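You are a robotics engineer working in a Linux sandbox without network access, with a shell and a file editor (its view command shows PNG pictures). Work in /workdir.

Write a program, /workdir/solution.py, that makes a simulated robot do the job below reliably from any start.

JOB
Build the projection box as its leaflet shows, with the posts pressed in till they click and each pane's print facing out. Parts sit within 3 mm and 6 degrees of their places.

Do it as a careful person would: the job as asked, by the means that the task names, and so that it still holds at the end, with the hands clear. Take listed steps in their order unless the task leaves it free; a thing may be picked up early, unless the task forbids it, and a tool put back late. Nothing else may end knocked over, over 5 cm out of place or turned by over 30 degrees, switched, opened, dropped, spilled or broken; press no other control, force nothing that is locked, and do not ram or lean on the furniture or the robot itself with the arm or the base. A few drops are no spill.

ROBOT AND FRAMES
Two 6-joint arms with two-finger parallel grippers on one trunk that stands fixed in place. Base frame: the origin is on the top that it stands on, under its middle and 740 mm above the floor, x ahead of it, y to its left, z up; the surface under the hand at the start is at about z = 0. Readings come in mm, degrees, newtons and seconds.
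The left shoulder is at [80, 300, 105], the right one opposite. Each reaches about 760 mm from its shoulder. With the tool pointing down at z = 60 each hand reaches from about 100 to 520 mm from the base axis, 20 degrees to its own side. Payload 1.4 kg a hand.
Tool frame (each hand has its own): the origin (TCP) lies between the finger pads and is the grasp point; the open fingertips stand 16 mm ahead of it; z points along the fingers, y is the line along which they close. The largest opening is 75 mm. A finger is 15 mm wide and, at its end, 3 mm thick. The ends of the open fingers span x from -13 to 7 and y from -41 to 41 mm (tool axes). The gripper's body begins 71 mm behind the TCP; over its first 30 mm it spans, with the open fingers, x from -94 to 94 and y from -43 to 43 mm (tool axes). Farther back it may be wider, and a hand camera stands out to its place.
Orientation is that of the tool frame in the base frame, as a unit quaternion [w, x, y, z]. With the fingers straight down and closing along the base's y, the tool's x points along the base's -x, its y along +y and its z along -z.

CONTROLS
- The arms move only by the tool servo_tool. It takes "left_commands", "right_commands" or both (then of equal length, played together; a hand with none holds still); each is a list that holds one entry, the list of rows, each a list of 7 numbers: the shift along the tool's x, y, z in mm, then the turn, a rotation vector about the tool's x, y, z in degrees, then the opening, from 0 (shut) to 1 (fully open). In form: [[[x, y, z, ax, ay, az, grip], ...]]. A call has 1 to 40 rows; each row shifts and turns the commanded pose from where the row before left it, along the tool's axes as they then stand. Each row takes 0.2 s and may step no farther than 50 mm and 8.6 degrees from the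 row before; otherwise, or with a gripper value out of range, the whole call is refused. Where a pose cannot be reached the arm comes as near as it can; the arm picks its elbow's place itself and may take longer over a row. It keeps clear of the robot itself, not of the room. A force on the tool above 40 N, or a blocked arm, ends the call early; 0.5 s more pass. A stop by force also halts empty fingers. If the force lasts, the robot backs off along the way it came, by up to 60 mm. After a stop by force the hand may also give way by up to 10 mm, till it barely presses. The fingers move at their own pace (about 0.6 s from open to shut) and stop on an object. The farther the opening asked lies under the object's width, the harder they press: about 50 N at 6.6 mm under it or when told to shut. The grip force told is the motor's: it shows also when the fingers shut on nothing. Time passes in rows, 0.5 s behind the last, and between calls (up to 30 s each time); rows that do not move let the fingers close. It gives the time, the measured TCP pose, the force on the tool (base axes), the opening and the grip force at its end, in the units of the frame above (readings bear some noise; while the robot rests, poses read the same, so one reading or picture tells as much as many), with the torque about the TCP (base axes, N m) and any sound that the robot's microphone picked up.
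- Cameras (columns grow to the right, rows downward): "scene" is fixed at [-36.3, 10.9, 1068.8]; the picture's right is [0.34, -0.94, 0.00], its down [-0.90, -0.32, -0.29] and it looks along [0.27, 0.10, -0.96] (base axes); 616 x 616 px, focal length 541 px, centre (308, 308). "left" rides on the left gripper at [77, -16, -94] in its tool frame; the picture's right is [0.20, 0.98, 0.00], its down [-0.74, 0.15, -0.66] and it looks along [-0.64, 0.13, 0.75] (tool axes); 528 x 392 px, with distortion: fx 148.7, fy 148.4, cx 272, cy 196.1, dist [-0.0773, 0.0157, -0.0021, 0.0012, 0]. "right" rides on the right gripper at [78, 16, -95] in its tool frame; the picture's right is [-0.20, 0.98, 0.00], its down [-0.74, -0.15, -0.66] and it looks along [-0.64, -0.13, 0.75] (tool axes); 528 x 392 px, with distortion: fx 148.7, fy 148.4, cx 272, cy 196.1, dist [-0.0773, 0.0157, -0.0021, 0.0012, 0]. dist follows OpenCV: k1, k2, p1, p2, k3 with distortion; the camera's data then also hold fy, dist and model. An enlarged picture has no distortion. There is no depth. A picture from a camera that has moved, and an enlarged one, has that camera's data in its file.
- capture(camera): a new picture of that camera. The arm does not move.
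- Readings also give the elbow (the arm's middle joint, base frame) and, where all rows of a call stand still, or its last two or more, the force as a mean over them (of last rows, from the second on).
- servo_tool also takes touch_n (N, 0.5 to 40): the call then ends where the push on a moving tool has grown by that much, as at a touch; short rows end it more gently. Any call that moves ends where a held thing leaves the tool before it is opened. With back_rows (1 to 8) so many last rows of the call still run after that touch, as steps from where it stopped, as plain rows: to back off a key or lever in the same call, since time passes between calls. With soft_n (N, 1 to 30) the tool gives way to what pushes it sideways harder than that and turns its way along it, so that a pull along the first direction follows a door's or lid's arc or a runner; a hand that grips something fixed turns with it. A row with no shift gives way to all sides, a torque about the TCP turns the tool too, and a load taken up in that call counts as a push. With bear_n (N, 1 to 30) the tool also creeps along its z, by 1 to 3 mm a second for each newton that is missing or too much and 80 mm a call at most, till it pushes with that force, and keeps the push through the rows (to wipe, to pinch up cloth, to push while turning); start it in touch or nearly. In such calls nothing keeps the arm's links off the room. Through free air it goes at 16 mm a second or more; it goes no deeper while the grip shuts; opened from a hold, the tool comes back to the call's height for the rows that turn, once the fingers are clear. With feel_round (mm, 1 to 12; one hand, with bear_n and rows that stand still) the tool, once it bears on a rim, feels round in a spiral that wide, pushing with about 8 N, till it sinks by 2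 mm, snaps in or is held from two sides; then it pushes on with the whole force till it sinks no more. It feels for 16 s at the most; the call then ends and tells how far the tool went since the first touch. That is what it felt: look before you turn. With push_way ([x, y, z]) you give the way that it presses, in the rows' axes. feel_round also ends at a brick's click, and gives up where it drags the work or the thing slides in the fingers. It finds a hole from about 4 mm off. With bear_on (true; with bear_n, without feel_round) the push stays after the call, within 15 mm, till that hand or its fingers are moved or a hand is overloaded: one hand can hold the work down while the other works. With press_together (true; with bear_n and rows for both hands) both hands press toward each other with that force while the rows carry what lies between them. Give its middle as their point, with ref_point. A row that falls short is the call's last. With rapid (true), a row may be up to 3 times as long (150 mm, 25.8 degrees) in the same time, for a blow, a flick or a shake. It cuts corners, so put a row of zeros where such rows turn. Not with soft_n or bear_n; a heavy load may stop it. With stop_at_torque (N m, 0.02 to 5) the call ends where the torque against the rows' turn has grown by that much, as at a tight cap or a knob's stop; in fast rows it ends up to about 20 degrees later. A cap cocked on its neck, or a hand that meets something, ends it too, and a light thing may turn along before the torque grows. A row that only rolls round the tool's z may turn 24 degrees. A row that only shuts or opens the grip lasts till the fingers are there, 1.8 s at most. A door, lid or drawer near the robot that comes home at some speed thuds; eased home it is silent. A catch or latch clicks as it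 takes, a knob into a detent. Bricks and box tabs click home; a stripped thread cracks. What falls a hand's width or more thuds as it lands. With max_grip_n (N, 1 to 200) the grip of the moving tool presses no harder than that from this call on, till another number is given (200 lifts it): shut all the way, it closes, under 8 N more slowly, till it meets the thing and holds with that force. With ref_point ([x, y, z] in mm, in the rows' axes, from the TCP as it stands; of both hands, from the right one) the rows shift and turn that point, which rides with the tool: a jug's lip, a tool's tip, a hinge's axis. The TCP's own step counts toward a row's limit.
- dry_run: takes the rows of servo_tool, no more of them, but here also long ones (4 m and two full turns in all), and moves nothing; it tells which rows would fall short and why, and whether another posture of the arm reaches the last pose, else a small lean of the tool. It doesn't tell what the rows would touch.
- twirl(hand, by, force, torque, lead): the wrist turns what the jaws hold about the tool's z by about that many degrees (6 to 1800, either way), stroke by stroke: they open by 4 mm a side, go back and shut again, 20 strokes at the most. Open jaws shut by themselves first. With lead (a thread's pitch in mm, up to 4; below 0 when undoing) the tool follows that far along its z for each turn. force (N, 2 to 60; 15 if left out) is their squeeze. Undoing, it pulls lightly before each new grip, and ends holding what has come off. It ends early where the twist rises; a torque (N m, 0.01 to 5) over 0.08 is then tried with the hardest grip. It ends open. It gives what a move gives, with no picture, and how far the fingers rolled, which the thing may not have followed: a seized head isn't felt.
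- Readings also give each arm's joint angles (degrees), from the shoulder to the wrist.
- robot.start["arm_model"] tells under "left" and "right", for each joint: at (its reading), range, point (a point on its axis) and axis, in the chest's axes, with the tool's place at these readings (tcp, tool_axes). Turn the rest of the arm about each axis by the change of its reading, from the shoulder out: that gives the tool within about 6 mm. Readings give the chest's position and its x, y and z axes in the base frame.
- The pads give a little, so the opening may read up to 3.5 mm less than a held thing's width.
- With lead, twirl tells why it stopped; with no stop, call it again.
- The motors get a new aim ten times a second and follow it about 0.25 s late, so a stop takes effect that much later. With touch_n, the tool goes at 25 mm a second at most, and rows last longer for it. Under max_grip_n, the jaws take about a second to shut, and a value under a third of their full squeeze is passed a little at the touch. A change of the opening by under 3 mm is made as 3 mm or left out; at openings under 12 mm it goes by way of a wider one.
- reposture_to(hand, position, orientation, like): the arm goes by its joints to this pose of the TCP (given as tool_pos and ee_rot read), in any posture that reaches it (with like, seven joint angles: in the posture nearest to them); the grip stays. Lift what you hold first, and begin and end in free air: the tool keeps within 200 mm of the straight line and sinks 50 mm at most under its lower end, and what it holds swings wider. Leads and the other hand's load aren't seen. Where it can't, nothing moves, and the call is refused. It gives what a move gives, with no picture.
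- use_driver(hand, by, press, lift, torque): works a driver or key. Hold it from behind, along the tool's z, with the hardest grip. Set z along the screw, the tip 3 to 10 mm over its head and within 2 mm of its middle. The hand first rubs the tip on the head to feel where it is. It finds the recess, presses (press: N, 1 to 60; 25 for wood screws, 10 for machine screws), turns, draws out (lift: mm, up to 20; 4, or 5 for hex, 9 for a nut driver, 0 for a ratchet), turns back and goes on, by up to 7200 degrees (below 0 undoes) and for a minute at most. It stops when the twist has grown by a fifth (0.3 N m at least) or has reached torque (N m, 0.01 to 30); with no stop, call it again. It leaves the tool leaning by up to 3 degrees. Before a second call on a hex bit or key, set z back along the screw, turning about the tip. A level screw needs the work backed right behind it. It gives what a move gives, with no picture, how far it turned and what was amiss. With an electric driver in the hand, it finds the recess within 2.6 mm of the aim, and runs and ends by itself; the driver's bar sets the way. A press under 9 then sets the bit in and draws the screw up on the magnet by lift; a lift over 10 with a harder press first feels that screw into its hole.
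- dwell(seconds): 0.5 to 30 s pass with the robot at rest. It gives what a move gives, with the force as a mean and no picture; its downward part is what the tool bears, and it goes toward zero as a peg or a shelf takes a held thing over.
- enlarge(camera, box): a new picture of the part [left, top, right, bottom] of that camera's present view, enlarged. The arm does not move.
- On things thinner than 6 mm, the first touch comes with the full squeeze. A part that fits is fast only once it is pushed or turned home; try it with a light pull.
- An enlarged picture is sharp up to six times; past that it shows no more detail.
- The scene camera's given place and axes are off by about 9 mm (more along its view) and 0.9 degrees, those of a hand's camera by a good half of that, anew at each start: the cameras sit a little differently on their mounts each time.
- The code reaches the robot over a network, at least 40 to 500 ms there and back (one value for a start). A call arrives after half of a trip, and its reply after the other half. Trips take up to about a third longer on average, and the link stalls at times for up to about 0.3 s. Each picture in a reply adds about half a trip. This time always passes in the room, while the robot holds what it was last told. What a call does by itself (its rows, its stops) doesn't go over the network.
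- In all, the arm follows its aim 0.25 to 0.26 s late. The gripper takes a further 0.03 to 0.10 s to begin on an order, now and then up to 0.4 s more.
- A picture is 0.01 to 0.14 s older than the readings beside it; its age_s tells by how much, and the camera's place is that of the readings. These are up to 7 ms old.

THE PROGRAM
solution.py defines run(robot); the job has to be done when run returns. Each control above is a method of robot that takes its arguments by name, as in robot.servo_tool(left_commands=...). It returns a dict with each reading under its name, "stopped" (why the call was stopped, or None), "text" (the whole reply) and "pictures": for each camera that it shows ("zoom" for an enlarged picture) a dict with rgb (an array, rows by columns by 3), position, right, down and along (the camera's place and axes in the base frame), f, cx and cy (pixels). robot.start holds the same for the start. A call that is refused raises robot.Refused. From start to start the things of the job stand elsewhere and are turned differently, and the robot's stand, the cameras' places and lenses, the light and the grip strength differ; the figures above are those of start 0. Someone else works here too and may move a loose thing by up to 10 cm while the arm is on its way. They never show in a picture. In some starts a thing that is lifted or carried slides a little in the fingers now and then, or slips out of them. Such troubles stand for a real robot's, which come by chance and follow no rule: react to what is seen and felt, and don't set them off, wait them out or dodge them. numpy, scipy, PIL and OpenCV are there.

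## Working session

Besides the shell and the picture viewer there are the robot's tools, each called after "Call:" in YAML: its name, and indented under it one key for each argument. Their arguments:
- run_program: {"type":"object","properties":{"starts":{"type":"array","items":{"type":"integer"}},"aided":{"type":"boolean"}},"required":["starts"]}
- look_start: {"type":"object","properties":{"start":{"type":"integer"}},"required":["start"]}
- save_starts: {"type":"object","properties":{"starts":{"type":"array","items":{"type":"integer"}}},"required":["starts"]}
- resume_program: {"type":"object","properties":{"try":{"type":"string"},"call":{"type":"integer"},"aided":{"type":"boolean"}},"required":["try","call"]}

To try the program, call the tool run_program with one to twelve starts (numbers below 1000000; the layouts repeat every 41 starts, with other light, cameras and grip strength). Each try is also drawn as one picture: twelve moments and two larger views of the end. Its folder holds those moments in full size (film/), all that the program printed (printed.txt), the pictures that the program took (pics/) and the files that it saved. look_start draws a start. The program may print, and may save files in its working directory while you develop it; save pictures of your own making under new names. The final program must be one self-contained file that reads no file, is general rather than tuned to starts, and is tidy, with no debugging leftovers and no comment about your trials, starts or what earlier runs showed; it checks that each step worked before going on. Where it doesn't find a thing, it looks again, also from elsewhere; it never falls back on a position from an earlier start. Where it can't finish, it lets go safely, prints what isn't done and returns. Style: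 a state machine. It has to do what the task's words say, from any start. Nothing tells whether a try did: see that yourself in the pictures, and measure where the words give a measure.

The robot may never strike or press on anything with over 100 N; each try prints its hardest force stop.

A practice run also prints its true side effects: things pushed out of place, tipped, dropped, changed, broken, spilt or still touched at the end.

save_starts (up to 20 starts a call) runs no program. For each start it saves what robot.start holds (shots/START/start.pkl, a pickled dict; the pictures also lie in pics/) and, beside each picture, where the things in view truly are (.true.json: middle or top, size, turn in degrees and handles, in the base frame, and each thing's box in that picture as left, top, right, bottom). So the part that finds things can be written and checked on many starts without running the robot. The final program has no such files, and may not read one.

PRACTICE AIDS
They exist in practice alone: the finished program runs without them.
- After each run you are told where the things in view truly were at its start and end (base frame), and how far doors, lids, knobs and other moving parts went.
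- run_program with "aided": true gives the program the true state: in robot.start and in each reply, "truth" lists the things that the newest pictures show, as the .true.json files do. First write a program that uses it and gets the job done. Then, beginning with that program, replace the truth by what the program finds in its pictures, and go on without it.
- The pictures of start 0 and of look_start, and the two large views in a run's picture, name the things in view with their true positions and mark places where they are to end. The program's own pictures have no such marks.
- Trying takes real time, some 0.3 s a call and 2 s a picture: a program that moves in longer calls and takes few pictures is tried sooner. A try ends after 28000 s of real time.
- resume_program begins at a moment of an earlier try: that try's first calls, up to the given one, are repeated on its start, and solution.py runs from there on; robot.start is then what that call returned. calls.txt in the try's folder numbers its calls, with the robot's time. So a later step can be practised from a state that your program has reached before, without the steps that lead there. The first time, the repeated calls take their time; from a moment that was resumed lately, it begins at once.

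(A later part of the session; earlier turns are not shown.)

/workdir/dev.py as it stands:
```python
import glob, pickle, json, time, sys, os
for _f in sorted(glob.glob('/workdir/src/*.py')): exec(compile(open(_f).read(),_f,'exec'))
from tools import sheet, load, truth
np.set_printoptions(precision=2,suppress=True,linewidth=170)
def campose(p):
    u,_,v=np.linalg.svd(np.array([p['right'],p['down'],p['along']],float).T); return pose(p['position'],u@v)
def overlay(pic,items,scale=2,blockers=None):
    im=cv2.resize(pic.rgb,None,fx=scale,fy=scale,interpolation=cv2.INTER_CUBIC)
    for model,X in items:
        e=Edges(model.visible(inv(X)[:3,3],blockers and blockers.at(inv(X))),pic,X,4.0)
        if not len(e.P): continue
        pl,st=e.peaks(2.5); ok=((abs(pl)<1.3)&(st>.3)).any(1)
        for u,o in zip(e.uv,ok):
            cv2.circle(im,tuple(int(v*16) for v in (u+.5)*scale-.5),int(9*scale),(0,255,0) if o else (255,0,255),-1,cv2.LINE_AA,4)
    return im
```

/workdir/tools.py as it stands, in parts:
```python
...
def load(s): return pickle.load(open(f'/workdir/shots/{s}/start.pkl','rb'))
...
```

```bash
cd /workdir && grep -v "nudge" runs/046_start37/log.txt | cut -c1-190 | head -230
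```

```text
  0    0.0 STATE start (real 0 s)
  1    0.0  spot scene leaflet None
  2    0.0   fit001 spot s base share 0.18 n 292 moved [ 25.9 -17.7  -1.6  -0.8   0.3 -35. ] d 2621 4.3s
  3    0.0   fit002 spot s base share 0.19 n 285 moved [-20.6  -2.6   1.4   1.1  -1.5 -26. ] d 2646 10.6s
  4    0.0   fit003 spot s base share 0.17 n 224 moved [ -8.8 -11.9  -2.9   0.6   0.2  10.7] d 2541 12.3s
  5    0.0   fit004 spot s base share 0.19 n 103 moved [  6.  -15.4   1.2   2.   -0.8   3.1] d 2662 14.6s
  5    0.0  spot scene base None
  6    0.0   fit005 spot s block share 1.00 n 347 moved [ 39.5 -58.7 -22.4 -13.8   2.2 -14.8] d 1939 17.4s
  6    0.0   fit006 spot s block share 1.00 n 346 moved [ 1.  -0.7 -0.6 -0.  -0.   0. ] d 1940 1.4s
  6    0.0  spot scene block 1.00 (-66 59 -2, 0 -2)BAD
  7    0.0   fit007 spot s boss share 0.96 n 112 moved [ 36.  -29.4 -13.6   0.6  -1.4   7.7] d 1970 1.0s
  7    0.0   fit008 spot s boss share 0.95 n 111 moved [ 8.9 -9.8 -4.2  0.1  0.1 -4.1] d 1983 0.7s
  7    0.0  spot scene boss 0.95 (-73 72 -4, 0 1)BAD
  8    0.0   fit009 spot s top share 0.71 n 338 moved [-26.7  24.3   2.   -3.9  -6.3 -35.2] d 2076 8.8s
  8    0.0   fit010 spot s top share 0.70 n 338 moved [-4.3 -3.  -1.1 -0.   0.   0. ] d 2081 5.3s
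  9    0.0   fit011 spot s top share 0.44 n 261 moved [-18.6   7.9  -3.8   5.7   5.1 -62.8] d 2039 13.8s
 10    0.0   fit012 spot s top share 0.76 n 306 moved [44.5 10.9 -3.   2.9 -7.2 74.7] d 2094 7.9s
 10    0.0   fit013 spot s top share 0.75 n 306 moved [ 0.8  0.6  0.2  0.  -0.   0. ] d 2093 5.8s
 11    0.0   fit014 spot s top share 0.44 n 263 moved [-1.4  1.3  3.8  2.4  7.1 -2.4] d 2012 10.4s
 11    0.0  spot scene top 0.75 (-97 88 0, -1 1)BAD
 12    0.0   fit015 spot s blue pane share 0.26 n 114 moved [-11.    2.7   7.    2.4   3.5  -3.1] d 2668 3.1s
 13    0.0   fit016 spot s blue pane share 0.57 n 136 moved [-14.2 -21.3   9.8 -10.8  -2.7   4.8] d 2647 4.6s
 13    0.0   fit017 spot s blue pane share 0.63 n 124 moved [ 16.1   3.  -11.5  -0.7   7.4  -0.2] d 2664 4.3s
 14    0.0   fit018 spot s blue pane share 0.49 n 190 moved [-4.6  0.   0.6  1.7  0.7 23.3] d 2253 5.3s
 15    0.0   fit019 spot s blue pane share 0.50 n 189 moved [ 8.9  1.8 -2.   2.3  4.3 23.2] d 2232 4.7s
 15    0.0  spot scene blue pane None
 16    0.0   fit020 spot s green pane share 0.69 n 68 moved [-13.3  17.1   5.6  10.3   3.2  -3.3] d 2742 2.7s
 16    0.0   fit021 spot s green pane share 0.69 n 67 moved [ 8.3  0.9  0.5  1.4 -0.4 -0. ] d 2734 3.2s
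 17    0.0   fit022 spot s green pane share 0.67 n 127 moved [-27.7 -24.2   0.3 -11.6   3.1   3.6] d 2698 5.2s
 17    0.0   fit023 spot s green pane share 0.69 n 127 moved [-7.9 -1.3 -0.5 -0.1  0.   0. ] d 2690 1.8s
 18    0.0   fit024 spot s green pane share 0.82 n 97 moved [-17.3  21.1   3.1  11.5   3.   -3.3] d 2793 4.6s
 18    0.0   fit025 spot s green pane share 0.85 n 97 moved [ 1.9 -0.3  0.2  0.1  0.2 -0. ] d 2791 4.6s
 19    0.0   fit026 spot s green pane share 0.26 n 124 moved [  -2.    -0.3    0.6   -5.3   -1.6 -176.9] d 2778 4.6s
 19    0.0  spot scene green pane 0.63 (127 -116 -51, -143 76)BAD
 20    0.0   fit027 spot s post share 0.70 n 427 moved [  5.9 -40.2 -10.8   1.1  -1.1 -28.6] d 2231 4.9s
 20    0.0   fit028 spot s post share 0.82 n 424 moved [ 39.1 -60.8 -15.   -0.6  -0.4  -3.6] d 2304 3.4s
 21    0.0   fit029 spot s post share 0.26 n 80 moved [   1.4    3.8  110.9 -162.1   12.9    5.2] d 3060 7.9s
 22    0.0   fit030 spot s post share 0.28 n 123 moved [  -1.   -10.8  102.3 -174.6   -5.6  -11.1] d 3076 5.8s
 23    0.0   fit031 spot s post share 0.28 n 107 moved [  12.7    0.9  145.6 -174.9    4.1    9. ] d 2989 4.7s
 23    0.0  spot scene post None
 31   66.8   fit032 spot s leaflet share 0.67 n 359 moved [ 26.6   2.3 -15.3   2.5  -4.3  -6.3] d 2229 8.1s
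 31   66.8   fit033 spot s leaflet share 0.67 n 359 moved [ 0.8 -0.6 -0.2 -0.  -0.  -0. ] d 2230 7.8s
 31   66.8  spot scene leaflet 0.67 ??
 32   66.8   fit034 spot s base share 0.23 n 98 moved [-36.8 -28.9  -4.   -0.4   2.1  40.6] d 2590 12.9s
 33   66.8   fit035 spot s base share 0.26 n 148 moved [-16.9  -9.5   4.3   1.3  -0.3  10.7] d 2383 6.6s
 34   66.8   fit036 spot s base share 0.25 n 154 moved [-21.  -13.1  10.1   2.8  -0.7   9.7] d 2708 6.1s
 34   66.8  spot scene base None
 35   66.8   fit037 spot s top share 0.43 n 272 moved [-24.7  17.2   1.6   6.    5.1 -63.1] d 2019 7.6s
 36   66.8   fit038 spot s top share 0.75 n 311 moved [51.8 16.1 -2.3  3.6 -7.1 84.7] d 2092 5.7s
 36   66.8   fit039 spot s top share 0.76 n 311 moved [ 0.2  0.2  0.1 -0.   0.   0. ] d 2091 5.0s
 36   66.8  spot scene top 0.76 (-97 88 0, -1 1)BAD
 37   66.8   fit040 spot s blue pane share 0.68 n 59 moved [ 21.4 -16.5  10.3  -6.7  15.4 175.5] d 2681 1.5s
 37   66.8   fit041 spot s blue pane share 0.66 n 61 moved [ 3.2  2.2  0.2  1.7 -0.3 -0. ] d 2678 2.1s
 38   66.8   fit042 spot s blue pane share 0.54 n 109 moved [  -5.4  -20.5    4.     1.5  -17.  -174.7] d 2656 3.9s
 39   66.8   fit043 spot s blue pane share 0.58 n 150 moved [-17.5  -1.4   3.1   1.8   3.5  23.3] d 2240 1.3s
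 39   66.8   fit044 spot s blue pane share 0.64 n 128 moved [-0.5  0.2 -0.1  0.4  1.  -0. ] d 2239 0.9s
 40   66.8   fit045 spot s blue pane share 0.50 n 156 moved [ 2.1  0.4  2.4  2.   2.2 11.1] d 2224 2.1s
 40   66.8  spot scene blue pane 0.64 (-163 213 0, 57 2)BAD
 41   66.8   fit046 spot s green pane share 0.55 n 49 moved [   6.4   -6.5    0.1   -0.8  -20.7 -167.8] d 2747 3.2s
 41   66.8  spot scene green pane None
 42   66.8   fit047 spot s post share 0.62 n 278 moved [-0.4 -3.5 -2.   2.1 -1.3  7.7] d 2193 2.3s
 42   66.8   fit048 spot s post share 0.62 n 279 moved [-0.3 -2.1 -1.2  1.8 -0.1 -1. ] d 2195 0.6s
 43   66.8   fit049 spot s post share 0.85 n 408 moved [ 19.1   2.8  41.  -39.9 -83.6  41.9] d 2297 5.9s
 43   66.8   fit050 spot s post share 0.91 n 372 moved [ 5.4 -7.5 -1.7 -0.6 -0.4 -0.3] d 2307 3.7s
 43   66.8  spot scene post 0.90 (-136 161 0, 2 1)BAD
 44   66.8   fit051 spot s post share 0.60 n 198 moved [-1.6 -4.6 -2.   2.4 -0.5 40.8] d 2226 4.0s
 44   66.8   fit052 spot s post share 0.57 n 214 moved [-0.1 13.6  0.6  0.3 -0.1 -2.3] d 2213 1.6s
 45   66.8   fit053 spot s post share 0.28 n 92 moved [   6.8   -5.9   82.5 -179.9   -3.1    2.3] d 2470 3.3s
 46   66.8   fit054 spot s post share 0.43 n 103 moved [ 2.6  9.  -7.6  2.4  4.2  4.6] d 2530 4.3s
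 47   66.8   fit055 spot s post share 0.40 n 92 moved [ 11.5   9.9 -21.9   2.2  -0.5   4.1] d 2583 4.3s
 47   66.8  spot scene post None
 47   66.8 STATE search (real 405 s)
 48   66.8  spot scene base None
 49   66.8  spot left base None
 50   66.8  spot right base None
 54  118.0   fit056 spot l base share 0.17 n 315 moved [15.2 -0.8 -6.6 -0.1  1.4  0.8] d 781 10.1s
 55  118.0   fit057 spot l base share 0.16 n 318 moved [-4.5  1.5 19.4 -0.   3.5 -1.6] d 709 6.5s
 55  118.0  spot left base None
 56  118.0  spot scene base None
 61  137.7  spot left base None
 63  137.7   fit058 spot s base share 0.22 n 120 moved [-16.1  11.6  -3.4   0.1  -0.1  20.1] d 2625 11.5s
 63  137.7  spot scene base None
 66  148.8  spot left base None
 68  148.8   fit059 spot s base share 0.23 n 159 moved [22.  -7.3 -2.3 -1.6 -1.7 -5.6] d 2670 6.3s
 68  148.8  spot scene base None
 71  157.5  spot left base None
 73  157.5   fit060 spot s base share 0.21 n 133 moved [-12.5  13.1  -0.1   1.8   1.5  16.7] d 2627 10.8s
 74  157.5   fit061 spot s base share 0.18 n 99 moved [ -0.3  -1.9   2.1   0.   -1.7 -29.7] d 2626 13.5s
 74  157.5  spot scene base None
 77  170.8  spot left base None
 79  170.8   fit062 spot s base share 0.26 n 162 moved [  9.9  -1.5  -9.1   0.9  -2.2 -10.2] d 2653 10.5s
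 79  170.8  spot scene base None
 85  189.0   fit063 spot r base share 0.21 n 428 moved [-12.3   6.3  29.2  -3.7   1.8  -4.1] d 370 3.6s
 86  189.0   fit064 spot r base share 0.20 n 391 moved [-19.9  46.4 -32.8  -6.3 -13.9   4.9] d 446 2.5s
 87  189.0   fit065 spot r base share 0.24 n 510 moved [ -8.9 -12.8  14.8  -2.7  -0.6   0.4] d 403 6.2s
 88  189.0   fit066 spot r base share 0.07 n 442 moved [ 6.8 -3.7 31.1  3.3  1.6  5.8] d 373 6.6s
 88  189.0  spot right base None
 89  189.0  spot scene base None
 89  189.0 PRINT Setback in the state 'search': the base cannot be found
 89  189.0 TROUBLE search:81 < step:30 Trouble
 89  189.0 STATE recover (real 608 s)
 90  203.0 STATE search (real 610 s)
 91  203.0  spot scene base None
 92  203.0  spot left base None
 94  203.0   fit067 spot r base share 0.25 n 383 moved [15.6  3.9 23.6  3.4  1.1 -4.3] d 371 5.8s
 95  203.0   fit068 spot r base share 0.19 n 408 moved [ -6.1  35.  -26.4   9.9  -4.4  10.9] d 435 6.0s
 96  203.0   fit069 spot r base share 0.25 n 499 moved [-9.5 -6.4 12.1 -6.1 -1.5  0.8] d 408 5.9s
 96  203.0  spot right base None
101  226.2  spot left base None
103  226.2   fit070 spot s base share 0.29 n 126 moved [ -4.9  -1.5 -10.2  -0.5  -1.3  -0.2] d 2653 5.2s
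103  226.2  spot scene base None
109  240.1   fit071 spot l base share 0.19 n 309 moved [ 34.    9.1 -16.2   2.9   9.1  -6.2] d 647 6.0s
110  240.1   fit072 spot l base share 0.16 n 346 moved [-27.6 -15.5  30.3  -1.2   1.5   8. ] d 524 6.5s
110  240.1  spot left base None
112  240.1   fit073 spot s base share 0.26 n 156 moved [-12.5   8.4  -4.    0.2   0.6  25.4] d 2629 10.9s
113  240.1   fit074 spot s base share 0.15 n 91 moved [ -2.2  -3.    3.9  -0.    0.1 -24.6] d 2624 7.0s
113  240.1  spot scene base None
116  261.9  spot left base None
118  261.9   fit075 spot s base share 0.21 n 126 moved [ 8.7 -1.2 -8.8  0.7  1.4 -0.1] d 2665 9.2s
118  261.9  spot scene base None
121  270.9  spot left base None
123  270.9   fit076 spot s base share 0.22 n 207 moved [-10.6  -2.6  -1.3   2.4   0.8  -5.2] d 2638 6.7s
124  270.9   fit077 spot s base share 0.24 n 94 moved [ 11.8 -24.    0.1   1.9  -0.7  12.2] d 2666 14.6s
125  270.9   fit078 spot s base share 0.24 n 90 moved [  5.2   8.7   3.    1.4  -0.9 -12.1] d 2651 5.7s
126  270.9   fit079 spot s base share 0.18 n 142 moved [ 5.4 19.7  0.8  0.4 -0.1 -7.1] d 2749 11.1s
126  270.9  spot scene base None
130  296.2   fit080 spot l base share 1.00 n 417 moved [ 3.5  2.4  2.9 -4.1 -2.3  2.2] d 370 3.6s
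130  296.2   fit081 spot l base share 1.00 n 417 moved [-0.  0. -0. -0. -0.  0.] d 370 0.7s
130  296.2  spot left base 1.00 (22 -2 2, -1 4)
130  296.2 STATE calibrate (real 816 s)
133  303.6   fit082 base_in l  share 0.99 n 448 moved [-18.3   3.5  10.2  -3.4  -0.2   0.1] d 350 1.1s
136  313.7   fit083 base_in l  share 0.99 n 423 moved [ 3.6  1.8 -1.4 -1.3  0.1 -0.4] d 348 1.9s
139  320.5   fit084 base_in l  share 1.00 n 504 moved [-5.   4.3 -4.2 -0.3  0.7  0.2] d 320 2.5s
142  328.7   fit085 base_in l  share 1.00 n 421 moved [-0.9  1.8 -0.1 -0.1 -0.3 -0.1] d 299 2.4s
145  335.3   fit086 base_in l  share 1.00 n 355 moved [ 5.8 -6.  -2.4  0.2 -0.6  0.7] d 386 1.2s
148  342.4   fit087 base_in l  share 0.99 n 417 moved [ 0.5 -1.9  3.8 -0.7 -0.2 -0.2] d 393 2.1s
153  354.1   fit088 base_in r  share 1.00 n 295 moved [ 29.9 -27.8   5.8  -0.2  -2.8  -0.2] d 392 4.4s
156  364.4   fit089 base_in r  share 0.99 n 348 moved [ 5.3 10.4 -0.4  0.6 -0.1  0.3] d 383 1.5s
159  371.9   fit090 base_in r  share 1.00 n 399 moved [-0.6 -0.2 -0.4  0.1 -0.  -0.1] d 336 1.5s
162  379.1   fit091 base_in r  share 1.00 n 346 moved [0.4 1.  0.3 0.1 0.1 0.1] d 365 0.7s
165  384.5   fit092 base_in r  share 0.99 n 422 moved [ 0.3  0.8 -0.6  0.1  0.   0.1] d 384 2.0s
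168  389.7   fit093 base_in r  share 1.00 n 393 moved [ 0.2 -0.2  0.5  0.1 -0.  -0.2] d 349 1.5s
171  397.4  spot scene base None
171  397.4 STATE search (real 913 s)
173  397.4   fit094 spot s green pane share 0.16 n 81 moved [ 20.8 -12.4   0.9 -10.4 -16.4   3.7] d 2744 3.9s
173  397.4  spot scene green pane None
174  397.4   fit095 spot s post share 0.69 n 276 moved [ 20.  -15.3  -7.    1.8  -0.1  -7.1] d 2249 4.8s
174  397.4   fit096 spot s post share 0.70 n 280 moved [ 13.9 -13.1  -4.2   1.    1.1  -0.6] d 2268 2.3s
175  397.4   fit097 spot s post share 0.32 n 91 moved [ 2.6 -5.5 -6.1  1.9 -1.6  1.7] d 2383 8.3s
176  397.4   fit098 spot s post share 0.44 n 99 moved [  5.    9.3 -16.5   2.2   1.8   4.5] d 2539 4.7s
177  397.4   fit099 spot s post share 0.51 n 96 moved [-1.7 -3.9 16.8  2.2  5.   0. ] d 2541 2.7s
177  397.4  spot scene post 0.70 (-135 126 0, -9 3)BAD
178  397.4   fit100 spot s post share 0.36 n 276 moved [ -10.4   -5.   104.9 -178.4  -13.2  -14.5] d 1773 6.8s
179  397.4   fit101 spot s post share 0.28 n 348 moved [  2.8   4.8 105.4 164.8  -1.3   1.7] d 1814 4.8s
179  397.4  spot scene post None
180  397.4  spot left green pane None
180  397.4  spot left post None
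181  397.4  spot right green pane None
182  397.4   fit102 spot r post share 0.28 n 187 moved [-11.   25.5 -14.6  44.8   6.4 -12.2] d 765 8.0s
183  397.4   fit103 spot r post share 0.31 n 146 moved [-5.4 -2.3 -2.2 -4.4  7.9  6.7] d 683 7.0s
184  397.4   fit104 spot r post share 0.24 n 268 moved [-11.5   1.4  28.2   6.6 -83.8  15.3] d 664 4.2s
185  397.4   fit105 spot r post share 0.27 n 355 moved [  1.6 -10.4   5.5 -10.8   4.9  -0. ] d 667 12.8s
185  397.4  spot right post None
189  436.6   fit106 spot r green pane share 0.83 n 258 moved [-3.2  2.   0.1  1.2 -0.5  2.5] d 316 0.6s
189  436.6   fit107 spot r green pane share 0.82 n 259 moved [ 0.1 -0.   0.1  0.  -0.  -0. ] d 316 0.6s
189  436.6  spot right green pane 0.83 (-10 -3 0, 0 0)
190  436.6   fit108 spot r post share 0.91 n 492 moved [-0.8 -2.1  1.6 -0.5  0.1  2.6] d 339 2.7s
190  436.6   fit109 spot r post share 0.91 n 492 moved [ 0.8  0.7  1.6 -0.   0.   0. ] d 339 1.1s
190  436.6  spot right post 0.91 (-9 -4 1, 0 0)
191  436.6   fit110 spot r post share 0.64 n 203 moved [-23.6   6.7 -12.7   0.1   4.6 -16.3] d 343 3.3s
192  436.6   fit111 spot r post share 0.47 n 291 moved [-13.9   6.3   1.3   2.3   0.3  -0.6] d 360 5.6s
192  436.6  spot right post None
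194  436.6   fit112 spot s post share 0.35 n 277 moved [   5.6    2.7   92.4 -178.    15.    15.5] d 1864 6.7s
195  436.6   fit113 spot s post share 0.30 n 371 moved [  3.4   5.5 103.3 164.   -1.6   1.1] d 1817 4.2s
196  436.6   fit114 spot s post share 0.49 n 131 moved [ -18.     8.3   41.4 -166.3   11.2    8.8] d 2150 3.4s
196  436.6  spot scene post None
201  467.0  spot left post None
203  467.0   fit115 spot s post share 0.38 n 276 moved [ -11.6   -5.6  106.1 -178.   -17.   -15.3] d 1771 6.2s
204  467.0   fit116 spot s post share 0.33 n 325 moved [ -1.7   1.5 117.3 170.6   7.8   5.3] d 1801 6.7s
204  467.0  spot scene post None
208  481.2   fit117 spot l post share 0.57 n 247 moved [ 45.1 -60.1  -8.8 -79.6  59.9  77.1] d 571 13.7s
208  481.2   fit118 spot l post share 0.62 n 180 moved [-5.3 -0.2 -0.9 -0.1  0.2  0.4] d 569 2.9s
209  481.2   fit119 spot l post share 0.78 n 376 moved [  7.9 -25.8 -13.1  -0.7  -0.4  -5.1] d 504 5.2s
209  481.2   fit120 spot l post share 0.77 n 366 moved [  6.7 -20.7 -13.   -1.7  -0.6  -0.2] d 506 3.8s
210  481.2   fit121 spot l post share 0.90 n 401 moved [ 2.4 -5.9 -2.3  0.3 -0.   2.8] d 443 5.0s
210  481.2   fit122 spot l post share 0.91 n 401 moved [ 1.6 -2.5 -2.3 -0.   0.   0.1] d 443 1.7s
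210  481.2  spot left post 0.90 (-8 1 -2, 0 0)
210  481.2 STATE choose (real 1137 s)
210  481.2   plan block ([('l', 66, 45), ('r', 5, 135), ('l', 53, 45)], 8.2)
210  481.2 STATE locate (real 1138 s)
213  501.8   fit123 sight l block share 0.33 n 291 moved [ 35.8 -14.1 -12.6  -1.1   1.    1.4] d 238 2.9s
215  501.8   fit124 spot l block share 0.99 n 364 moved [ 23.  -17.7   3.  -11.4 -13.  105.4] d 205 10.0s
215  501.8   fit125 spot l block share 0.99 n 364 moved [-0. -0.  0. -0.  0.  0.] d 205 1.5s
215  501.8  spot left block 0.99 (-23 1 0, 1 -1)
215  501.8   plan block ([('l', 66, 45), ('r', 5, 135), ('l', 53, 45)], 8.2)
215  501.8 STATE pick (real 1165 s)
218  513.0   fit126 sight l block share 0.99 n 314 moved [-0.5  0.4  0.7 -0.1  0.   0.5] d 205 0.2s
218  513.0   sight true error (-5 4 0, 0 0)
222  520.6   fingers left 0.0 31.3 [ 0. -1.  1.]
224  523.9   fit127 in_hand l block share 0.91 n 372 moved [-0.9 -0.7 -0.2 -0.7  0.3 -0.4] d 145 0.8s
224  523.9 STATE carry (real 1181 s)
224  523.9   plan block ([('l', 66, 45), ('r', 40, 135), ('l', 53, 45)], 8.2)
224  523.9 STATE pass_on (real 1183 s)
228  542.7   fit128 in_hand l block share 0.98 n 332 moved [ 0.1 -1.7 -2.1 -1.6 -0.1  0.1] d 144 1.1s
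231  550.6   fit129 sight r block share 0.98 n 177 moved [-5.1 -5.5 -2.7 -0.3 -0.3  0.2] d 214 0.6s
231  550.6   sight true error (0 0 0, 28 0)BAD
238  562.0   fingers right 0.0 47.5 [-1. -1.  0.]
239  563.8   fingers left 46.0 46.2 [-0.  0.  0.]
241  567.5   fit130 in_hand r block share 0.97 n 167 moved [-0.   0.1  0.3 -0.8  1.  -0.2] d 159 0.8s
241  567.5 STATE carry (real 1232 s)
241  567.5   plan block ([('r', 40, 135), ('l', 53, 45)], 5.2)
241  567.5 STATE pass_on (real 1233 s)
246  585.3   fit131 in_hand r block share 0.99 n 188 moved [ 0.  -0.1 -0.1  0.1 -0.2  0.4] d 159 0.8s
249  592.9   fit132 sight l block share 0.95 n 251 moved [ 3.  -3.9  3.6 -0.6  0.2 -0.8] d 201 1.8s
249  592.9   sight true error (0 0 -2, -42 0)BAD
254  601.8   fingers left 0.0 31.3 [1. 1. 1.]
255  603.3   fingers right 62.0 62.4 [ 0.  0. -1.]
257  606.8   fit133 in_hand l block share 0.92 n 329 moved [ 0.9 -0.3 -1.2 -0.  -0.3  0.2] d 140 1.2s
257  606.8 STATE carry (real 1280 s)
257  606.8   plan block ([('l', 53, 45)], 1.5)
257  606.8 STATE present (real 1280 s)
260  620.0 PRINT Setback in the state 'present': no free way for the left arm
260  620.0 TROUBLE travel:158 < arrive:40 < new:48 < present:161 < step:30 Trouble
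260  620.0 STATE recover (real 1298 s)
262  622.2   fit134 in_hand l block share 0.91 n 329 moved [ 0.1 -0.1 -0.  -0.  -0.   0.1] d 140 0.9s
262  622.2 STATE search (real 1302 s)
262  622.2 STATE carry (real 1302 s)
262  622.2   plan block ([('l', 53, 45)], 4.0)
262  622.2 STATE present (real 1302 s)
262  622.2 PRINT Setback in the state 'present': no free way for the left arm
```

View /workdir/runs/046_start37/film.png

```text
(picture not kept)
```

```bash
cd /workdir && ls runs/046_start37/ runs/046_start37/pics | head -30; cat runs/046_start37/pics/000_scene.json; echo; cat runs/046_start38/pics/000_scene.json; echo; cat shots/37/pics/000_scene.json; echo; cat shots/78/pics/000_scene.json; ls shots | wc -l; cat src/d_arm.py | head -90
```

```text
runs/046_start37/:
calls.txt
ck
film
film.png
fits
log.txt
pics
printed.txt
solution.py

runs/046_start37/pics:
000_left.json
000_left.png
000_right.json
000_right.png
000_scene.json
000_scene.png
001_scene.json
001_scene.png
002_zoom.json
002_zoom.png
003_zoom.json
003_zoom.png
004_zoom.json
004_zoom.png
006_zoom.json
006_zoom.png
007_zoom.json
007_zoom.png
{"position": [-1302.6, 1678.7, 589.7], "right": [-0.6886, -0.7252, 0.0], "down": [-0.1426, 0.1354, -0.9805], "along": [0.711, -0.6751, -0.1966], "f": 846.2, "cx": 308.0, "cy": 308.0, "age_s": 0.047}
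{"position": [-148.2, -303.1, 886.0], "right": [0.7087, -0.7055, 0.0], "down": [-0.5684, -0.571, -0.5924], "along": [0.4179, 0.4198, -0.8057], "f": 644.8, "cx": 308.0, "cy": 308.0, "age_s": 0.071}
{"position": [-1302.6, 1678.7, 589.7], "right": [-0.6886, -0.7252, 0.0], "down": [-0.1426, 0.1354, -0.9805], "along": [0.711, -0.6751, -0.1966], "f": 846.2, "cx": 308.0, "cy": 308.0, "age_s": 0.047}
48


# ----------------------------------------------------------------------------- driving an arm

FRICTION_LAG = np.array([0.37, 0.85, 0.92, 0.90, 0.70, 0.60])
BREAKAWAY = np.array([0.35, 1.1, 1.05, 0.7, 0.6, 0.55])
STIFFNESS = np.array([80, 80, 80, 10, 10, 10]) * DEG
OPENING, SHUT = 75.0, 1.0


class Trouble(Exception):
    """A step did not go as it should."""


def camera_pose(data):
    u, _, v = np.linalg.svd(np.array([data["right"], data["down"], data["along"]], float).T)
    return pose(data["position"], u @ v)


def read_pose(reply, name):
    w, x, y, z = reply[name + "_ee_rot"]
    return pose(reply[name + "_tool_pos"], Rotation.from_quat([x, y, z, w]).as_matrix())


def sinking(side, q, point):
    """How far a point of the tool's frame sinks (mm) per degree of each joint."""
    heights = forward(side, q[..., None, :] + np.r_[np.zeros((1, 6)), 0.01 * np.eye(6)])[..., 2, :]
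    heights = (heights[..., :3] * point[..., None, :]).sum(-1) + heights[..., 3]
    return (heights[..., :1] - heights[..., 1:]) / 0.01


def pressing(side, q, point, force):
    """The aim at which the soft joints, held at q, push straight down at that point with that force."""
    rates = sinking(side, q, point)
    return q + rates * force / 1000 / DEG / STIFFNESS + np.tanh(rates) * FRICTION_LAG


class Eye:
    """A camera: the fixed one, or as part of an arm that of its hand."""

    def __init__(self, robot, name):
        self.robot, self.name, self.lens = robot, name, robot.start["pictures"][name]
        self.mounted = camera_pose(self.lens)

    @property
    def camera(self):
        return self.mounted

    def doubt(self):
        return spread(6, 0.5)

    def shoot(self, points=np.zeros((0, 3)), margin=6):
        """A picture of the whole view, or one enlarged round these points of the camera's frame."""
        lens, points = self.lens, points[points[:, 2] > 0.35 * norm(points)]
        if not len(points):
            return Picture(self.robot.capture(camera=self.name)["pictures"][self.name])
        size = np.array(lens["rgb"].shape[1::-1])
        K = np.array([[lens["f"], 0, lens["cx"]], [0, lens.get("fy", lens["f"]), lens["cy"]], [0, 0, 1]], float)
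        uv = cv2.projectPoints(points, np.zeros(3), np.zeros(3), K, np.array(lens.get("dist", np.zeros(5)), float))[0][:, 0]
        lo, hi = np.clip(uv.min(0) - margin, 0, size), np.clip(uv.max(0) + margin, 0, size)
        half = size * np.clip(((hi - lo) / size).max(), 1 / 6, 1) / 2
        middle = np.clip((lo + hi) / 2, half, size - half)
        box = [int(round(v)) for v in np.r_[middle - half, middle + half]]
        return Picture(self.robot.enlarge(camera=self.name, box=box)["pictures"]["zoom"])


class Arm(Eye):
    """One arm, driven joint by joint. q is what its motors read, aim what they were last told."""

    def __init__(self, robot, name, calibration):
        super().__init__(robot, name)
        self.side, self.calibration = SIDES[name], calibration
        self.opening, self.push, self.breakaway = OPENING, np.zeros(6), np.tile(BREAKAWAY, (2, 1))
        self.load = self.hold = self.grasp = None
        self.clicked = False
        self.read(robot.start)
        self.aim = self.q.copy()

    def read(self, reply):
        """Takes the readings; the tool's pose refines the joint angles, which are rounded."""
        self.reply = reply
        q = np.array(reply[self.name + "_joint angles"], float)[[0, 1, 3, 4, 5, 6]]
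        weight = np.repeat([20.0, 25.0], 3)
        A = np.r_[jacobian(self.side, q) * weight[:, None], np.eye(6) * 30]
        b = np.r_[twist(inv(forward(self.side, q)) @ read_pose(reply, self.name)) * weight, np.zeros(6)]
        self.q = q + np.linalg.lstsq(A, b, rcond=None)[0]
        self.width = reply[self.name + "_width"]
        self.clicked |= any(sound in reply["text"] for sound in ("snap", "click"))
        self.force = np.array(reply.get(self.name + "_mean force", reply[self.name + "_ft_force"]), float)
cat: shots/78/pics/000_scene.json: No such file or directory
```

View /workdir/runs/046_start37/pics/000_scene.png

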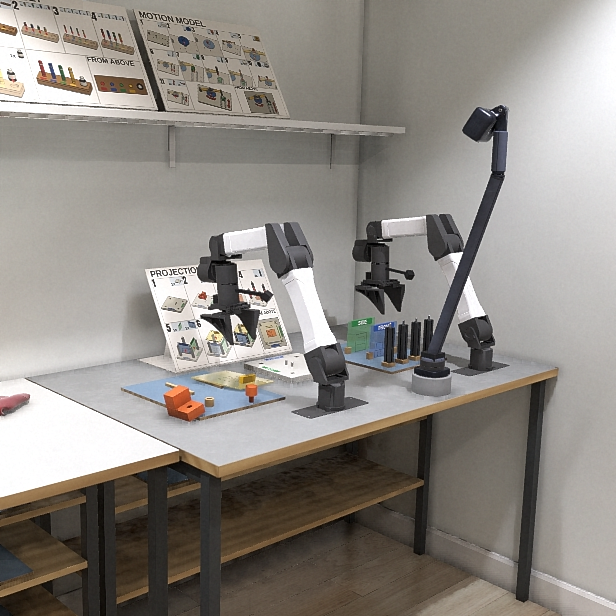

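```bash
cd /workdir && python - <<'EOF'
import glob,json,numpy as np,re
rows=[]
for f in glob.glob('shots/*/pics/000_scene.json'):
    s=int(f.split('/')[1]); d=json.load(open(f)); rows.append((s%41,s,d['position'],round(np.degrees(np.arcsin(-d['along'][2]))),d['f']))
for r in sorted(rows): print(r)
EOF
sed -n 90,213p src/d_arm.py; cat src/e_space.py
```

```text
(0, 0, [-36.3, 10.9, 1068.8], 73, 540.7)
(0, 41, [37.2, 1.3, 1086.9], 78, 515.6)
(0, 82, [-11.7, 251.2, 1089.2], 72, 560.2)
(1, 1, [-149.6, 815.1, 821.3], 45, 613.0)
(1, 42, [-454.3, 926.5, 1037.5], 41, 846.2)
(1, 83, [-637.1, 1704.0, 1557.2], 39, 846.2)
(2, 2, [-52.5, 252.3, 1415.8], 77, 774.1)
(2, 43, [-53.0, 190.7, 1054.4], 73, 543.0)
(3, 3, [101.7, 192.6, 1076.0], 80, 503.6)
(3, 44, [-54.8, 185.2, 1039.0], 73, 551.0)
(4, 4, [5.6, 234.7, 1100.1], 72, 598.0)
(4, 45, [46.3, 228.7, 1110.3], 75, 545.6)
(5, 5, [35.9, 283.2, 1042.7], 76, 549.3)
(6, 6, [51.4, 336.4, 1037.4], 68, 598.9)
(7, 7, [60.8, 178.4, 1100.9], 75, 600.4)
(8, 8, [-86.2, 52.4, 1437.5], 76, 692.0)
(9, 9, [-41.2, -697.5, 963.6], 59, 642.5)
(10, 10, [-202.4, 412.2, 1372.0], 68, 766.8)
(11, 11, [-85.7, 20.6, 1045.4], 67, 500.3)
(12, 12, [49.9, 248.1, 1063.3], 77, 471.3)
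(13, 13, [-71.1, 353.9, 1413.5], 75, 760.0)
(14, 14, [22.7, 161.4, 1131.8], 79, 523.4)
(15, 15, [99.9, 411.0, 1041.0], 70, 489.2)
(16, 16, [-178.2, 734.1, 1217.4], 57, 788.6)
(17, 17, [-21.5, -383.0, 1092.9], 74, 516.1)
(18, 18, [79.8, 153.0, 1076.3], 81, 559.9)
(19, 19, [-215.2, 942.6, 1512.1], 55, 846.2)
(20, 20, [31.7, 352.0, 1081.4], 74, 575.7)
(21, 21, [-69.8, -197.7, 1374.6], 70, 846.2)
(22, 22, [-141.7, 1143.7, 423.5], 13, 846.2)
(23, 23, [-224.1, 1331.2, 1288.3], 43, 846.2)
(24, 24, [-5.2, 197.8, 1070.5], 70, 566.4)
(25, 25, [82.9, 454.0, 1050.9], 71, 527.3)
(26, 26, [-181.8, -301.1, 909.7], 52, 631.8)
(27, 27, [26.7, 452.5, 1049.2], 72, 479.1)
(28, 28, [-130.2, 142.1, 1057.6], 65, 478.9)
(29, 29, [-956.0, 1318.5, 1562.6], 40, 846.2)
(30, 30, [-293.0, 433.0, 726.2], 37, 549.3)
(31, 31, [18.4, -36.7, 1096.6], 78, 550.5)
(32, 32, [-461.8, 1153.9, 1342.3], 44, 846.2)
(33, 33, [-213.5, 473.2, 773.6], 42, 563.3)
(34, 34, [-131.8, -21.1, 1417.2], 73, 715.1)
(35, 35, [66.0, 61.4, 1079.2], 77, 491.1)
(36, 36, [-69.0, -47.6, 1074.5], 69, 485.1)
(37, 37, [-1302.6, 1678.7, 589.7], 11, 846.2)
(38, 38, [-148.2, -303.1, 886.0], 54, 644.8)
(39, 39, [-426.3, 1321.4, 1158.8], 37, 846.2)
(40, 40, [31.0, -329.4, 1089.8], 77, 525.6)

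    @property
    def tool(self):
        return self.calibration.tool(self.side, self.q, self.push)

    @property
    def mount(self):
        return self.calibration.mount(self.side)

    @property
    def camera(self):
        return self.tool @ self.mount

    def doubt(self):
        return self.calibration.doubt(self.side, self.q)

    def readings(self, T, push=0.0):
        return self.calibration.readings(self.side, T, push)

    def rows(self, aims):
        rows, here = [], forward(self.side, self.aim)
        for goal in forward(self.side, np.array(aims)):
            d = offset(here, goal)
            for there in between(here, goal, int(max(norm(d[:3]) / 48, norm(d[3:]) / 8.3)) + 1):
                rows.append([float(v) for v in twist(inv(here) @ there)] + [float(self.opening / OPENING)])
                here = there
        return rows

    def drive(self, aims, **options):
        """Sends the motors through these aims, 0.2 s each."""
        if not np.isfinite(aims).all():
            raise Trouble("a pose is out of reach")
        aims = np.clip(aims, LIMITS[:, 0] + 0.3, LIMITS[:, 1] - 0.3)
        rows = self.rows(aims)
        for k in range(0, len(rows), 40):
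            self.read(self.robot.servo_tool(**{self.name + "_commands": [rows[k:k + 40]]}, **options))
            reason = self.reply["stopped"] or (self.name + " hand out of reach" in self.reply["text"] and "a pose was not reached")
            if reason:
                self.aim = self.q.copy()
                self.anchor()
                raise Trouble(reason)
        self.aim = aims[-1]
        self.push = np.where(abs(self.aim - self.q) > 0.2, np.sign(self.aim - self.q), self.push)
        if self.load and self.width < SHUT:
            raise Trouble("the " + self.load.name + " has left the fingers")

    def anchor(self):
        """Makes the present pose the commanded one, which drifts in long moves and is unknown after a stop."""
        q, T = self.q, forward(self.side, self.q)
        x, y, z, w = Rotation.from_matrix(T[:3, :3]).as_quat().tolist()
        try:
            self.read(self.robot.reposture_to(hand=self.name, position=T[:3, 3].tolist(), orientation=[w, x, y, z],
                                              like=self.reply[self.name + "_joint angles"]))
            self.aim = q
        except self.robot.Refused:
            pass

    def follow(self, path, relax=True, **options):
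        """Leads each joint along a path by its friction's lag. Relaxed at the end, the arm does not creep."""
        aims, last = [], self.q
        lead = np.clip(self.aim - self.q, -1.6 * FRICTION_LAG, 1.6 * FRICTION_LAG)
        for q in path:
            way = np.sign(q - last) * (abs(q - last) > 0.15)
            lead = np.where((way != 0) & (way * lead < 0.5 * FRICTION_LAG), way * FRICTION_LAG, lead)
            last = np.where(way != 0, q, last)
            aims.append(q + lead)
        self.drive(aims + aims[-1:] + [path[-1] + 0.1 * lead] * (2 * relax), **options)
        if relax:
            self.push = np.sign(lead)

    def relax(self):
        self.drive([self.q + np.clip(self.aim - self.q, -0.25, 0.25)] * 2)

    def swing(self, corners, speed=1.0):
        """Goes by straight lines of the joints through these postures, slowing down at each."""
        path, last = [], self.q
        for q in np.reshape(corners, (-1, 6)):
            tools = forward(self.side, np.linspace(last, q, 5))[:, :3, 3]
            rows = max(abs(q - last).max() / 6, norm(np.diff(tools, axis=0)).sum() / 35) / speed
            t = np.linspace(0, 1, int(1.25 * rows) + 4)[1:]
            path.extend(last + (q - last) * (0.4 * t + 0.3 * (1 - np.cos(np.pi * t)))[:, None])
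            last = q
        self.follow(path)
        self.anchor()

    def glide(self, T, pace=6.0, relax=True, **options):
        """Moves the true tool straight to T, so many mm a row."""
        here = self.tool
        d = offset(here, T)
        path = self.readings(between(here, T, int(max(norm(d[:3]) / pace, norm(d[3:]) / (0.4 * pace))) + 1))
        self.follow(path, relax, **options)

    def settle(self, T, tolerance=1.5):
        """Takes out what friction has left of the way to T."""
        for _ in range(3):
            if norm(offset(self.tool, T)[:3]) < tolerance:
                break
            error, lag = self.readings(T, self.push) - self.q, self.aim - self.q
            lead = np.where(np.sign(error) * lag > 0.6 * FRICTION_LAG, np.clip(lag, -2, 2), np.sign(error) * 0.7 * FRICTION_LAG)
            self.drive([self.q + np.where(abs(error) > 0.1, lead + 0.8 * error, np.clip(lag, -0.3, 0.3))] * 2)

    def nudge(self, change):
        """Moves some joints by fractions of a degree with a pulse, while friction holds the others."""
        way, size, q = np.sign(change), abs(change), self.q
        brief = (size < 0.5) & (BREAKAWAY < 1)
        gain, entry = np.where(brief, 0.4, 0.85), ((way > 0).astype(int), np.arange(6))
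        pulse, rest = q + way * (self.breakaway[entry] + size / gain), q + change
        self.drive([pulse] + [np.where(brief, rest, pulse)] * 2 + [rest])
        self.breakaway[entry] += np.clip(0.5 * (size - way * (self.q - q)) / gain, -0.3, 0.3) * (way != 0)
        self.push = np.where(way * (self.q - q) > 0.2, way, self.push)

    def lean(self, angle):
        """Turns the shoulder alone, which moves the tool on a known arc."""
        way = abs(angle) + max(FRICTION_LAG[1], self.breakaway[int(angle > 0), 1] - 0.25)
        self.drive(self.q + np.eye(6)[1] * np.sign(angle) * np.r_[np.linspace(1.2, way, 4), way][:, None])

    def press(self, point, force):
        """Pushes straight down at a point of the tool's frame."""
        aim = pressing(self.side, self.q, point, force)
        self.drive(np.r_[np.linspace(self.aim, aim, 4)[1:], [aim, aim]])

    def fingers(self, opening):
        self.opening = opening
        self.drive([self.q + np.clip(self.aim - self.q, -0.25, 0.25)] * 4)


# ----------------------------------------------------------------------------- room for the arms

LINK_RADII = np.array([45, 42, 42, 42, 42, 45, 38, 38, 38, 38, 38, 45, 45, 48, 36, 38], float)
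FINGER_ROWS = (((-10, -3.5, 3), 12, 4), ((-19, -9, 2), 2, 5.5), ((-29, -15, -1), -12, 8), ((-43, -23, -4), -28, 11),
               ((-82, -57, -32, -8), -52, 16))
TIPS = 18
CLUTTER = 28.0
THICKER = np.array([0, 0, 0, 9.0])


def hand_spheres(side, width):
    """Spheres (x, y, z, radius) in the tool's frame that cover fingers, gripper and camera; the fingertips come first."""
    fingers = [(x, s * (width / 2 + r), z, r) for xs, z, r in FINGER_ROWS for x in xs for s in (-1, 1)]
    body = [(x, y, -83, 22) for x in (-78, -45, -12) for y in (-26, 0, 26)] + [(-44, 0, z, 35) for z in (-110, -138)]
    camera = [(0, 0, -124, 14), (28, -7 * side, -122, 14), (55, -12 * side, -118, 14), (87, -18 * side, -107, 23)]
    return np.array(fingers + body + camera, float)


def placed(spheres, T):
    centres = apply(T, spheres[:, :3])
    return np.concatenate([centres, np.broadcast_to(spheres[:, 3:], centres.shape[:-1] + (1,))], -1)


def link_spheres(side, q):
    """Spheres that cover the upper arm, the forearm, and the wrist with the motor that stands out from it."""
    shoulder, elbow, wrist, centre = np.moveaxis(chain(side, q)[1], -2, 0)
    forearm = about(2, -side * q[..., 0]) @ about(1, q[..., 1] + q[..., 2] - 90)
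    kink, out = elbow + forearm @ (45.0, 0, 60), forearm @ about(1, q[..., 3] - 90) @ EX
    centres = np.stack([shoulder + (elbow - shoulder) * t for t in np.linspace(0, 1, 6)]
                       + [kink + (wrist - kink) * t for t in np.linspace(0, 1, 6)]
                       + [(wrist + centre) / 2, centre, (wrist + centre) / 2 + 52 * out, centre + 54 * out], -2)
    return np.concatenate([centres, np.broadcast_to(LINK_RADII[:, None], centres.shape[:-1] + (1,))], -1)


def gap_between(a, b):
    """The least gap between two sets of spheres, or between stacks of such sets."""
    A, B = a[..., :3].astype(np.float32), b[..., :3].astype(np.float32)
    squares = (A * A).sum(-1)[..., :, None] + (B * B).sum(-1)[..., None, :] - 2 * A @ np.swapaxes(B, -1, -2)
    return (np.sqrt(np.maximum(squares, 0)) - a[..., :, None, 3].astype(np.float32) - b[..., None, :, 3].astype(np.float32)).min((-1, -2))


def own_gap(links, hand):
    """How far hand and wrist keep from their own arm."""
    return np.minimum(gap_between(np.concatenate([links[..., 11:, :], hand], -2), links[..., :5, :]) - 8,
                      gap_between(hand, links[..., 5:10, :]) + 5)


def cubes(spheres, scale=0.8):
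    return Boxes(pose(spheres[:, :3]), scale * spheres[:, 3:] * np.ones(3))


def tightness(value, least, scale):
    return np.where(value > least, 2.0 * np.exp(-(np.maximum(value, least) - least) / scale), np.inf)


class Space:
    """What one arm, with what it holds, can run into: boxes, the other arm's spheres, the table, low clutter and itself."""

    def __init__(self, side, calibration, boxes, other, width, load=np.zeros((0, 4)), floor=CLUTTER):
        self.side, self.calibration, self.boxes, self.other, self.floor = side, calibration, boxes, other, floor
        self.hand = np.r_[hand_spheres(side, width), load]
        self.bare = len(self.hand) - len(load)

    def clearance(self, q):
        q = np.nan_to_num(q, nan=90.0)
        links, hand = link_spheres(self.side, q), placed(self.hand, self.calibration.tool(self.side, q))
        spheres = np.concatenate([links[..., 3:, :], hand], -2)
        low = hand[..., 2] - hand[..., 3]
        gaps = [(self.boxes.distance(spheres[..., :3]) - spheres[..., 3]).min(-1), own_gap(links, hand),
                low[..., :TIPS].min(-1) - self.floor, low[..., TIPS:self.bare].min(-1) - CLUTTER,
                low[..., self.bare:].min(-1, initial=999) - self.floor, (links[..., 5:, 2] - links[..., 5:, 3]).min(-1) - CLUTTER]
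        if len(self.other):
            gaps.append(gap_between(np.concatenate([links[..., 3:, :] + THICKER, hand], -2), self.other))
        return np.min(gaps, 0)


class Router:
    """Finds a way between two postures that keeps a margin, except near its ends."""

    WEIGHTS = np.array([7.0, 7.0, 6.0, 4.5, 3.5, 2.2])

    def __init__(self, space, start, goal, margin=25.0):
        self.space, self.ends, self.margin = space, np.array([start, goal]), margin
        self.slack = np.minimum(space.clearance(self.ends), margin) - 1.5

    def length(self, a, b):
        return norm((b - a) * self.WEIGHTS)

    def free(self, a, b):
        """How far the straight way from a to b is free, as a fraction."""
        t = np.linspace(0, 1, int(self.length(a, b) / 14) + 2)
        q = a + (b - a) * t[:, None]
        need = np.minimum((self.slack + 0.12 * self.length(q[:, None], self.ends)).min(1), self.margin)
        bad = self.space.clearance(q) < need
        return t[max(bad.argmax() - 2, 0)] if bad.any() else 1.0

    def route(self, tries=400):
        start, goal = self.ends
        if self.free(start, goal) == 1:
            return [goal]
        trees = [([start], [-1]), ([goal], [-1])]
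        for k in range(tries):
            if k % 3:
                q = self.ends[k % 2] + RANDOM.normal(size=6) * RANDOM.choice((60, 150, 300)) / self.WEIGHTS
            else:
                q = start + (goal - start) * RANDOM.random() + (0, -20, -20, 0, 0, 0) + RANDOM.normal(size=6) * 100 / self.WEIGHTS
            q = np.clip(q, np.maximum(LIMITS[:, 0] + 4, (-110, -60, 10, -80, 10, -114)), LIMITS[:, 1] - 4)
            for turn, (nodes, parents) in enumerate(trees[::1 if k % 2 else -1]):
                near = int(self.length(np.array(nodes), q).argmin())
                part = self.free(nodes[near], q)
                if part == 0:
                    break
                q = nodes[near] + (q - nodes[near]) * part
                nodes.append(q)
                parents.append(near)
                if turn == 1 and part == 1:
                    return self.shortened(self.branch(*trees[0])[::-1] + self.branch(*trees[1])[1:])[1:]
        return None

    @staticmethod
    def branch(nodes, parents):
        k, path = len(nodes) - 1, []
        while k >= 0:
            path.append(nodes[k])
            k = parents[k]
        return path

    def shortened(self, path):
        for _ in range(25):
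            if len(path) > 2:
                i, j = np.sort(RANDOM.choice(len(path) - 1, 2, replace=False))
                a, b = (path[k] + (path[k + 1] - path[k]) * RANDOM.random() for k in (i, j))
                if self.free(a, b) == 1:
                    path = path[:i + 1] + [a, b] + path[j + 1:]
        short, k = [path[0]], 0
        while k < len(path) - 1:
            k = next((j for j in range(len(path) - 1, k + 1, -1) if self.free(path[k], path[j]) == 1), k + 1)
            short.append(path[k])
        return short
```

Call:
save_starts:
  starts: [78,119,160,201]

```text
shots/78: start.pkl, pics/000_scene.true.json, pics/000_right.true.json, pics/000_left.true.json
shots/119: start.pkl, pics/000_scene.true.json, pics/000_right.true.json, pics/000_left.true.json
shots/160: start.pkl, pics/000_scene.true.json, pics/000_right.true.json, pics/000_left.true.json
shots/201: start.pkl, pics/000_scene.true.json, pics/000_right.true.json, pics/000_left.true.json
```

```bash
cd /workdir && cat tmp/ck.py; ls runs/046_start37/ck; python - <<'EOF'
import glob,json,numpy as np,re
rows=[]
for f in glob.glob('shots/*/pics/000_scene.json'):
    s=int(f.split('/')[1]); d=json.load(open(f)); e=np.subtract(d['position'],(330,150,0)); rows.append((round(e@e/e[2]*np.pi/180),s,round(np.degrees(np.arcsin(-d['along'][2])))))
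print(sorted(rows))
EOF
```

```text
import sys; sys.path[:0]=['/workdir','/workdir/tmp']
from dev import *
class Upk(pickle.Unpickler):
    def persistent_load(s,i): return None
def ck(run,name):
    return Upk(open('/workdir/runs/%03d_start%s/ck/%s.pkl'%(int(run.split('_')[0]),run.split('_')[1],name),'rb')).load()[0]
0_start.pkl
130_calibrate.pkl
171_search.pkl
210_choose.pkl
210_locate.pkl
215_pick.pkl
224_carry.pkl
224_pass_on.pkl
241_carry.pkl
241_pass_on.pkl
257_carry.pkl
257_present.pkl
260_recover.pkl
262_carry.pkl
262_present.pkl
262_recover.pkl
262_search.pkl
264_carry.pkl
264_present.pkl
264_recover.pkl
264_search.pkl
266_carry.pkl
266_present.pkl
266_recover.pkl
266_search.pkl
268_carry.pkl
268_present.pkl
268_search.pkl
47_search.pkl
89_recover.pkl
90_search.pkl
[(20, 3, 80), (20, 5, 76), (20, 6, 68), (20, 7, 75), (20, 12, 77), (20, 15, 70), (20, 18, 81), (20, 35, 77), (21, 0, 73), (21, 4, 72), (21, 11, 67), (21, 14, 79), (21, 20, 74), (21, 24, 70), (21, 25, 71), (21, 27, 72), (21, 31, 78), (21, 41, 78), (21, 43, 73), (21, 44, 73), (21, 45, 75), (21, 82, 72), (22, 28, 65), (22, 36, 69), (23, 33, 42), (24, 30, 37), (24, 38, 54), (24, 40, 77), (25, 26, 52), (26, 17, 74), (27, 2, 77), (27, 8, 76), (27, 13, 75), (28, 10, 68), (28, 21, 70), (28, 34, 73), (28, 78, 72), (28, 160, 70), (29, 1, 45), (30, 16, 57), (32, 9, 59), (37, 19, 55), (39, 42, 41), (43, 119, 49), (45, 32, 44), (46, 23, 43), (50, 39, 37), (57, 22, 13), (61, 29, 40), (65, 83, 39), (67, 201, 36), (158, 37, 11)]
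```

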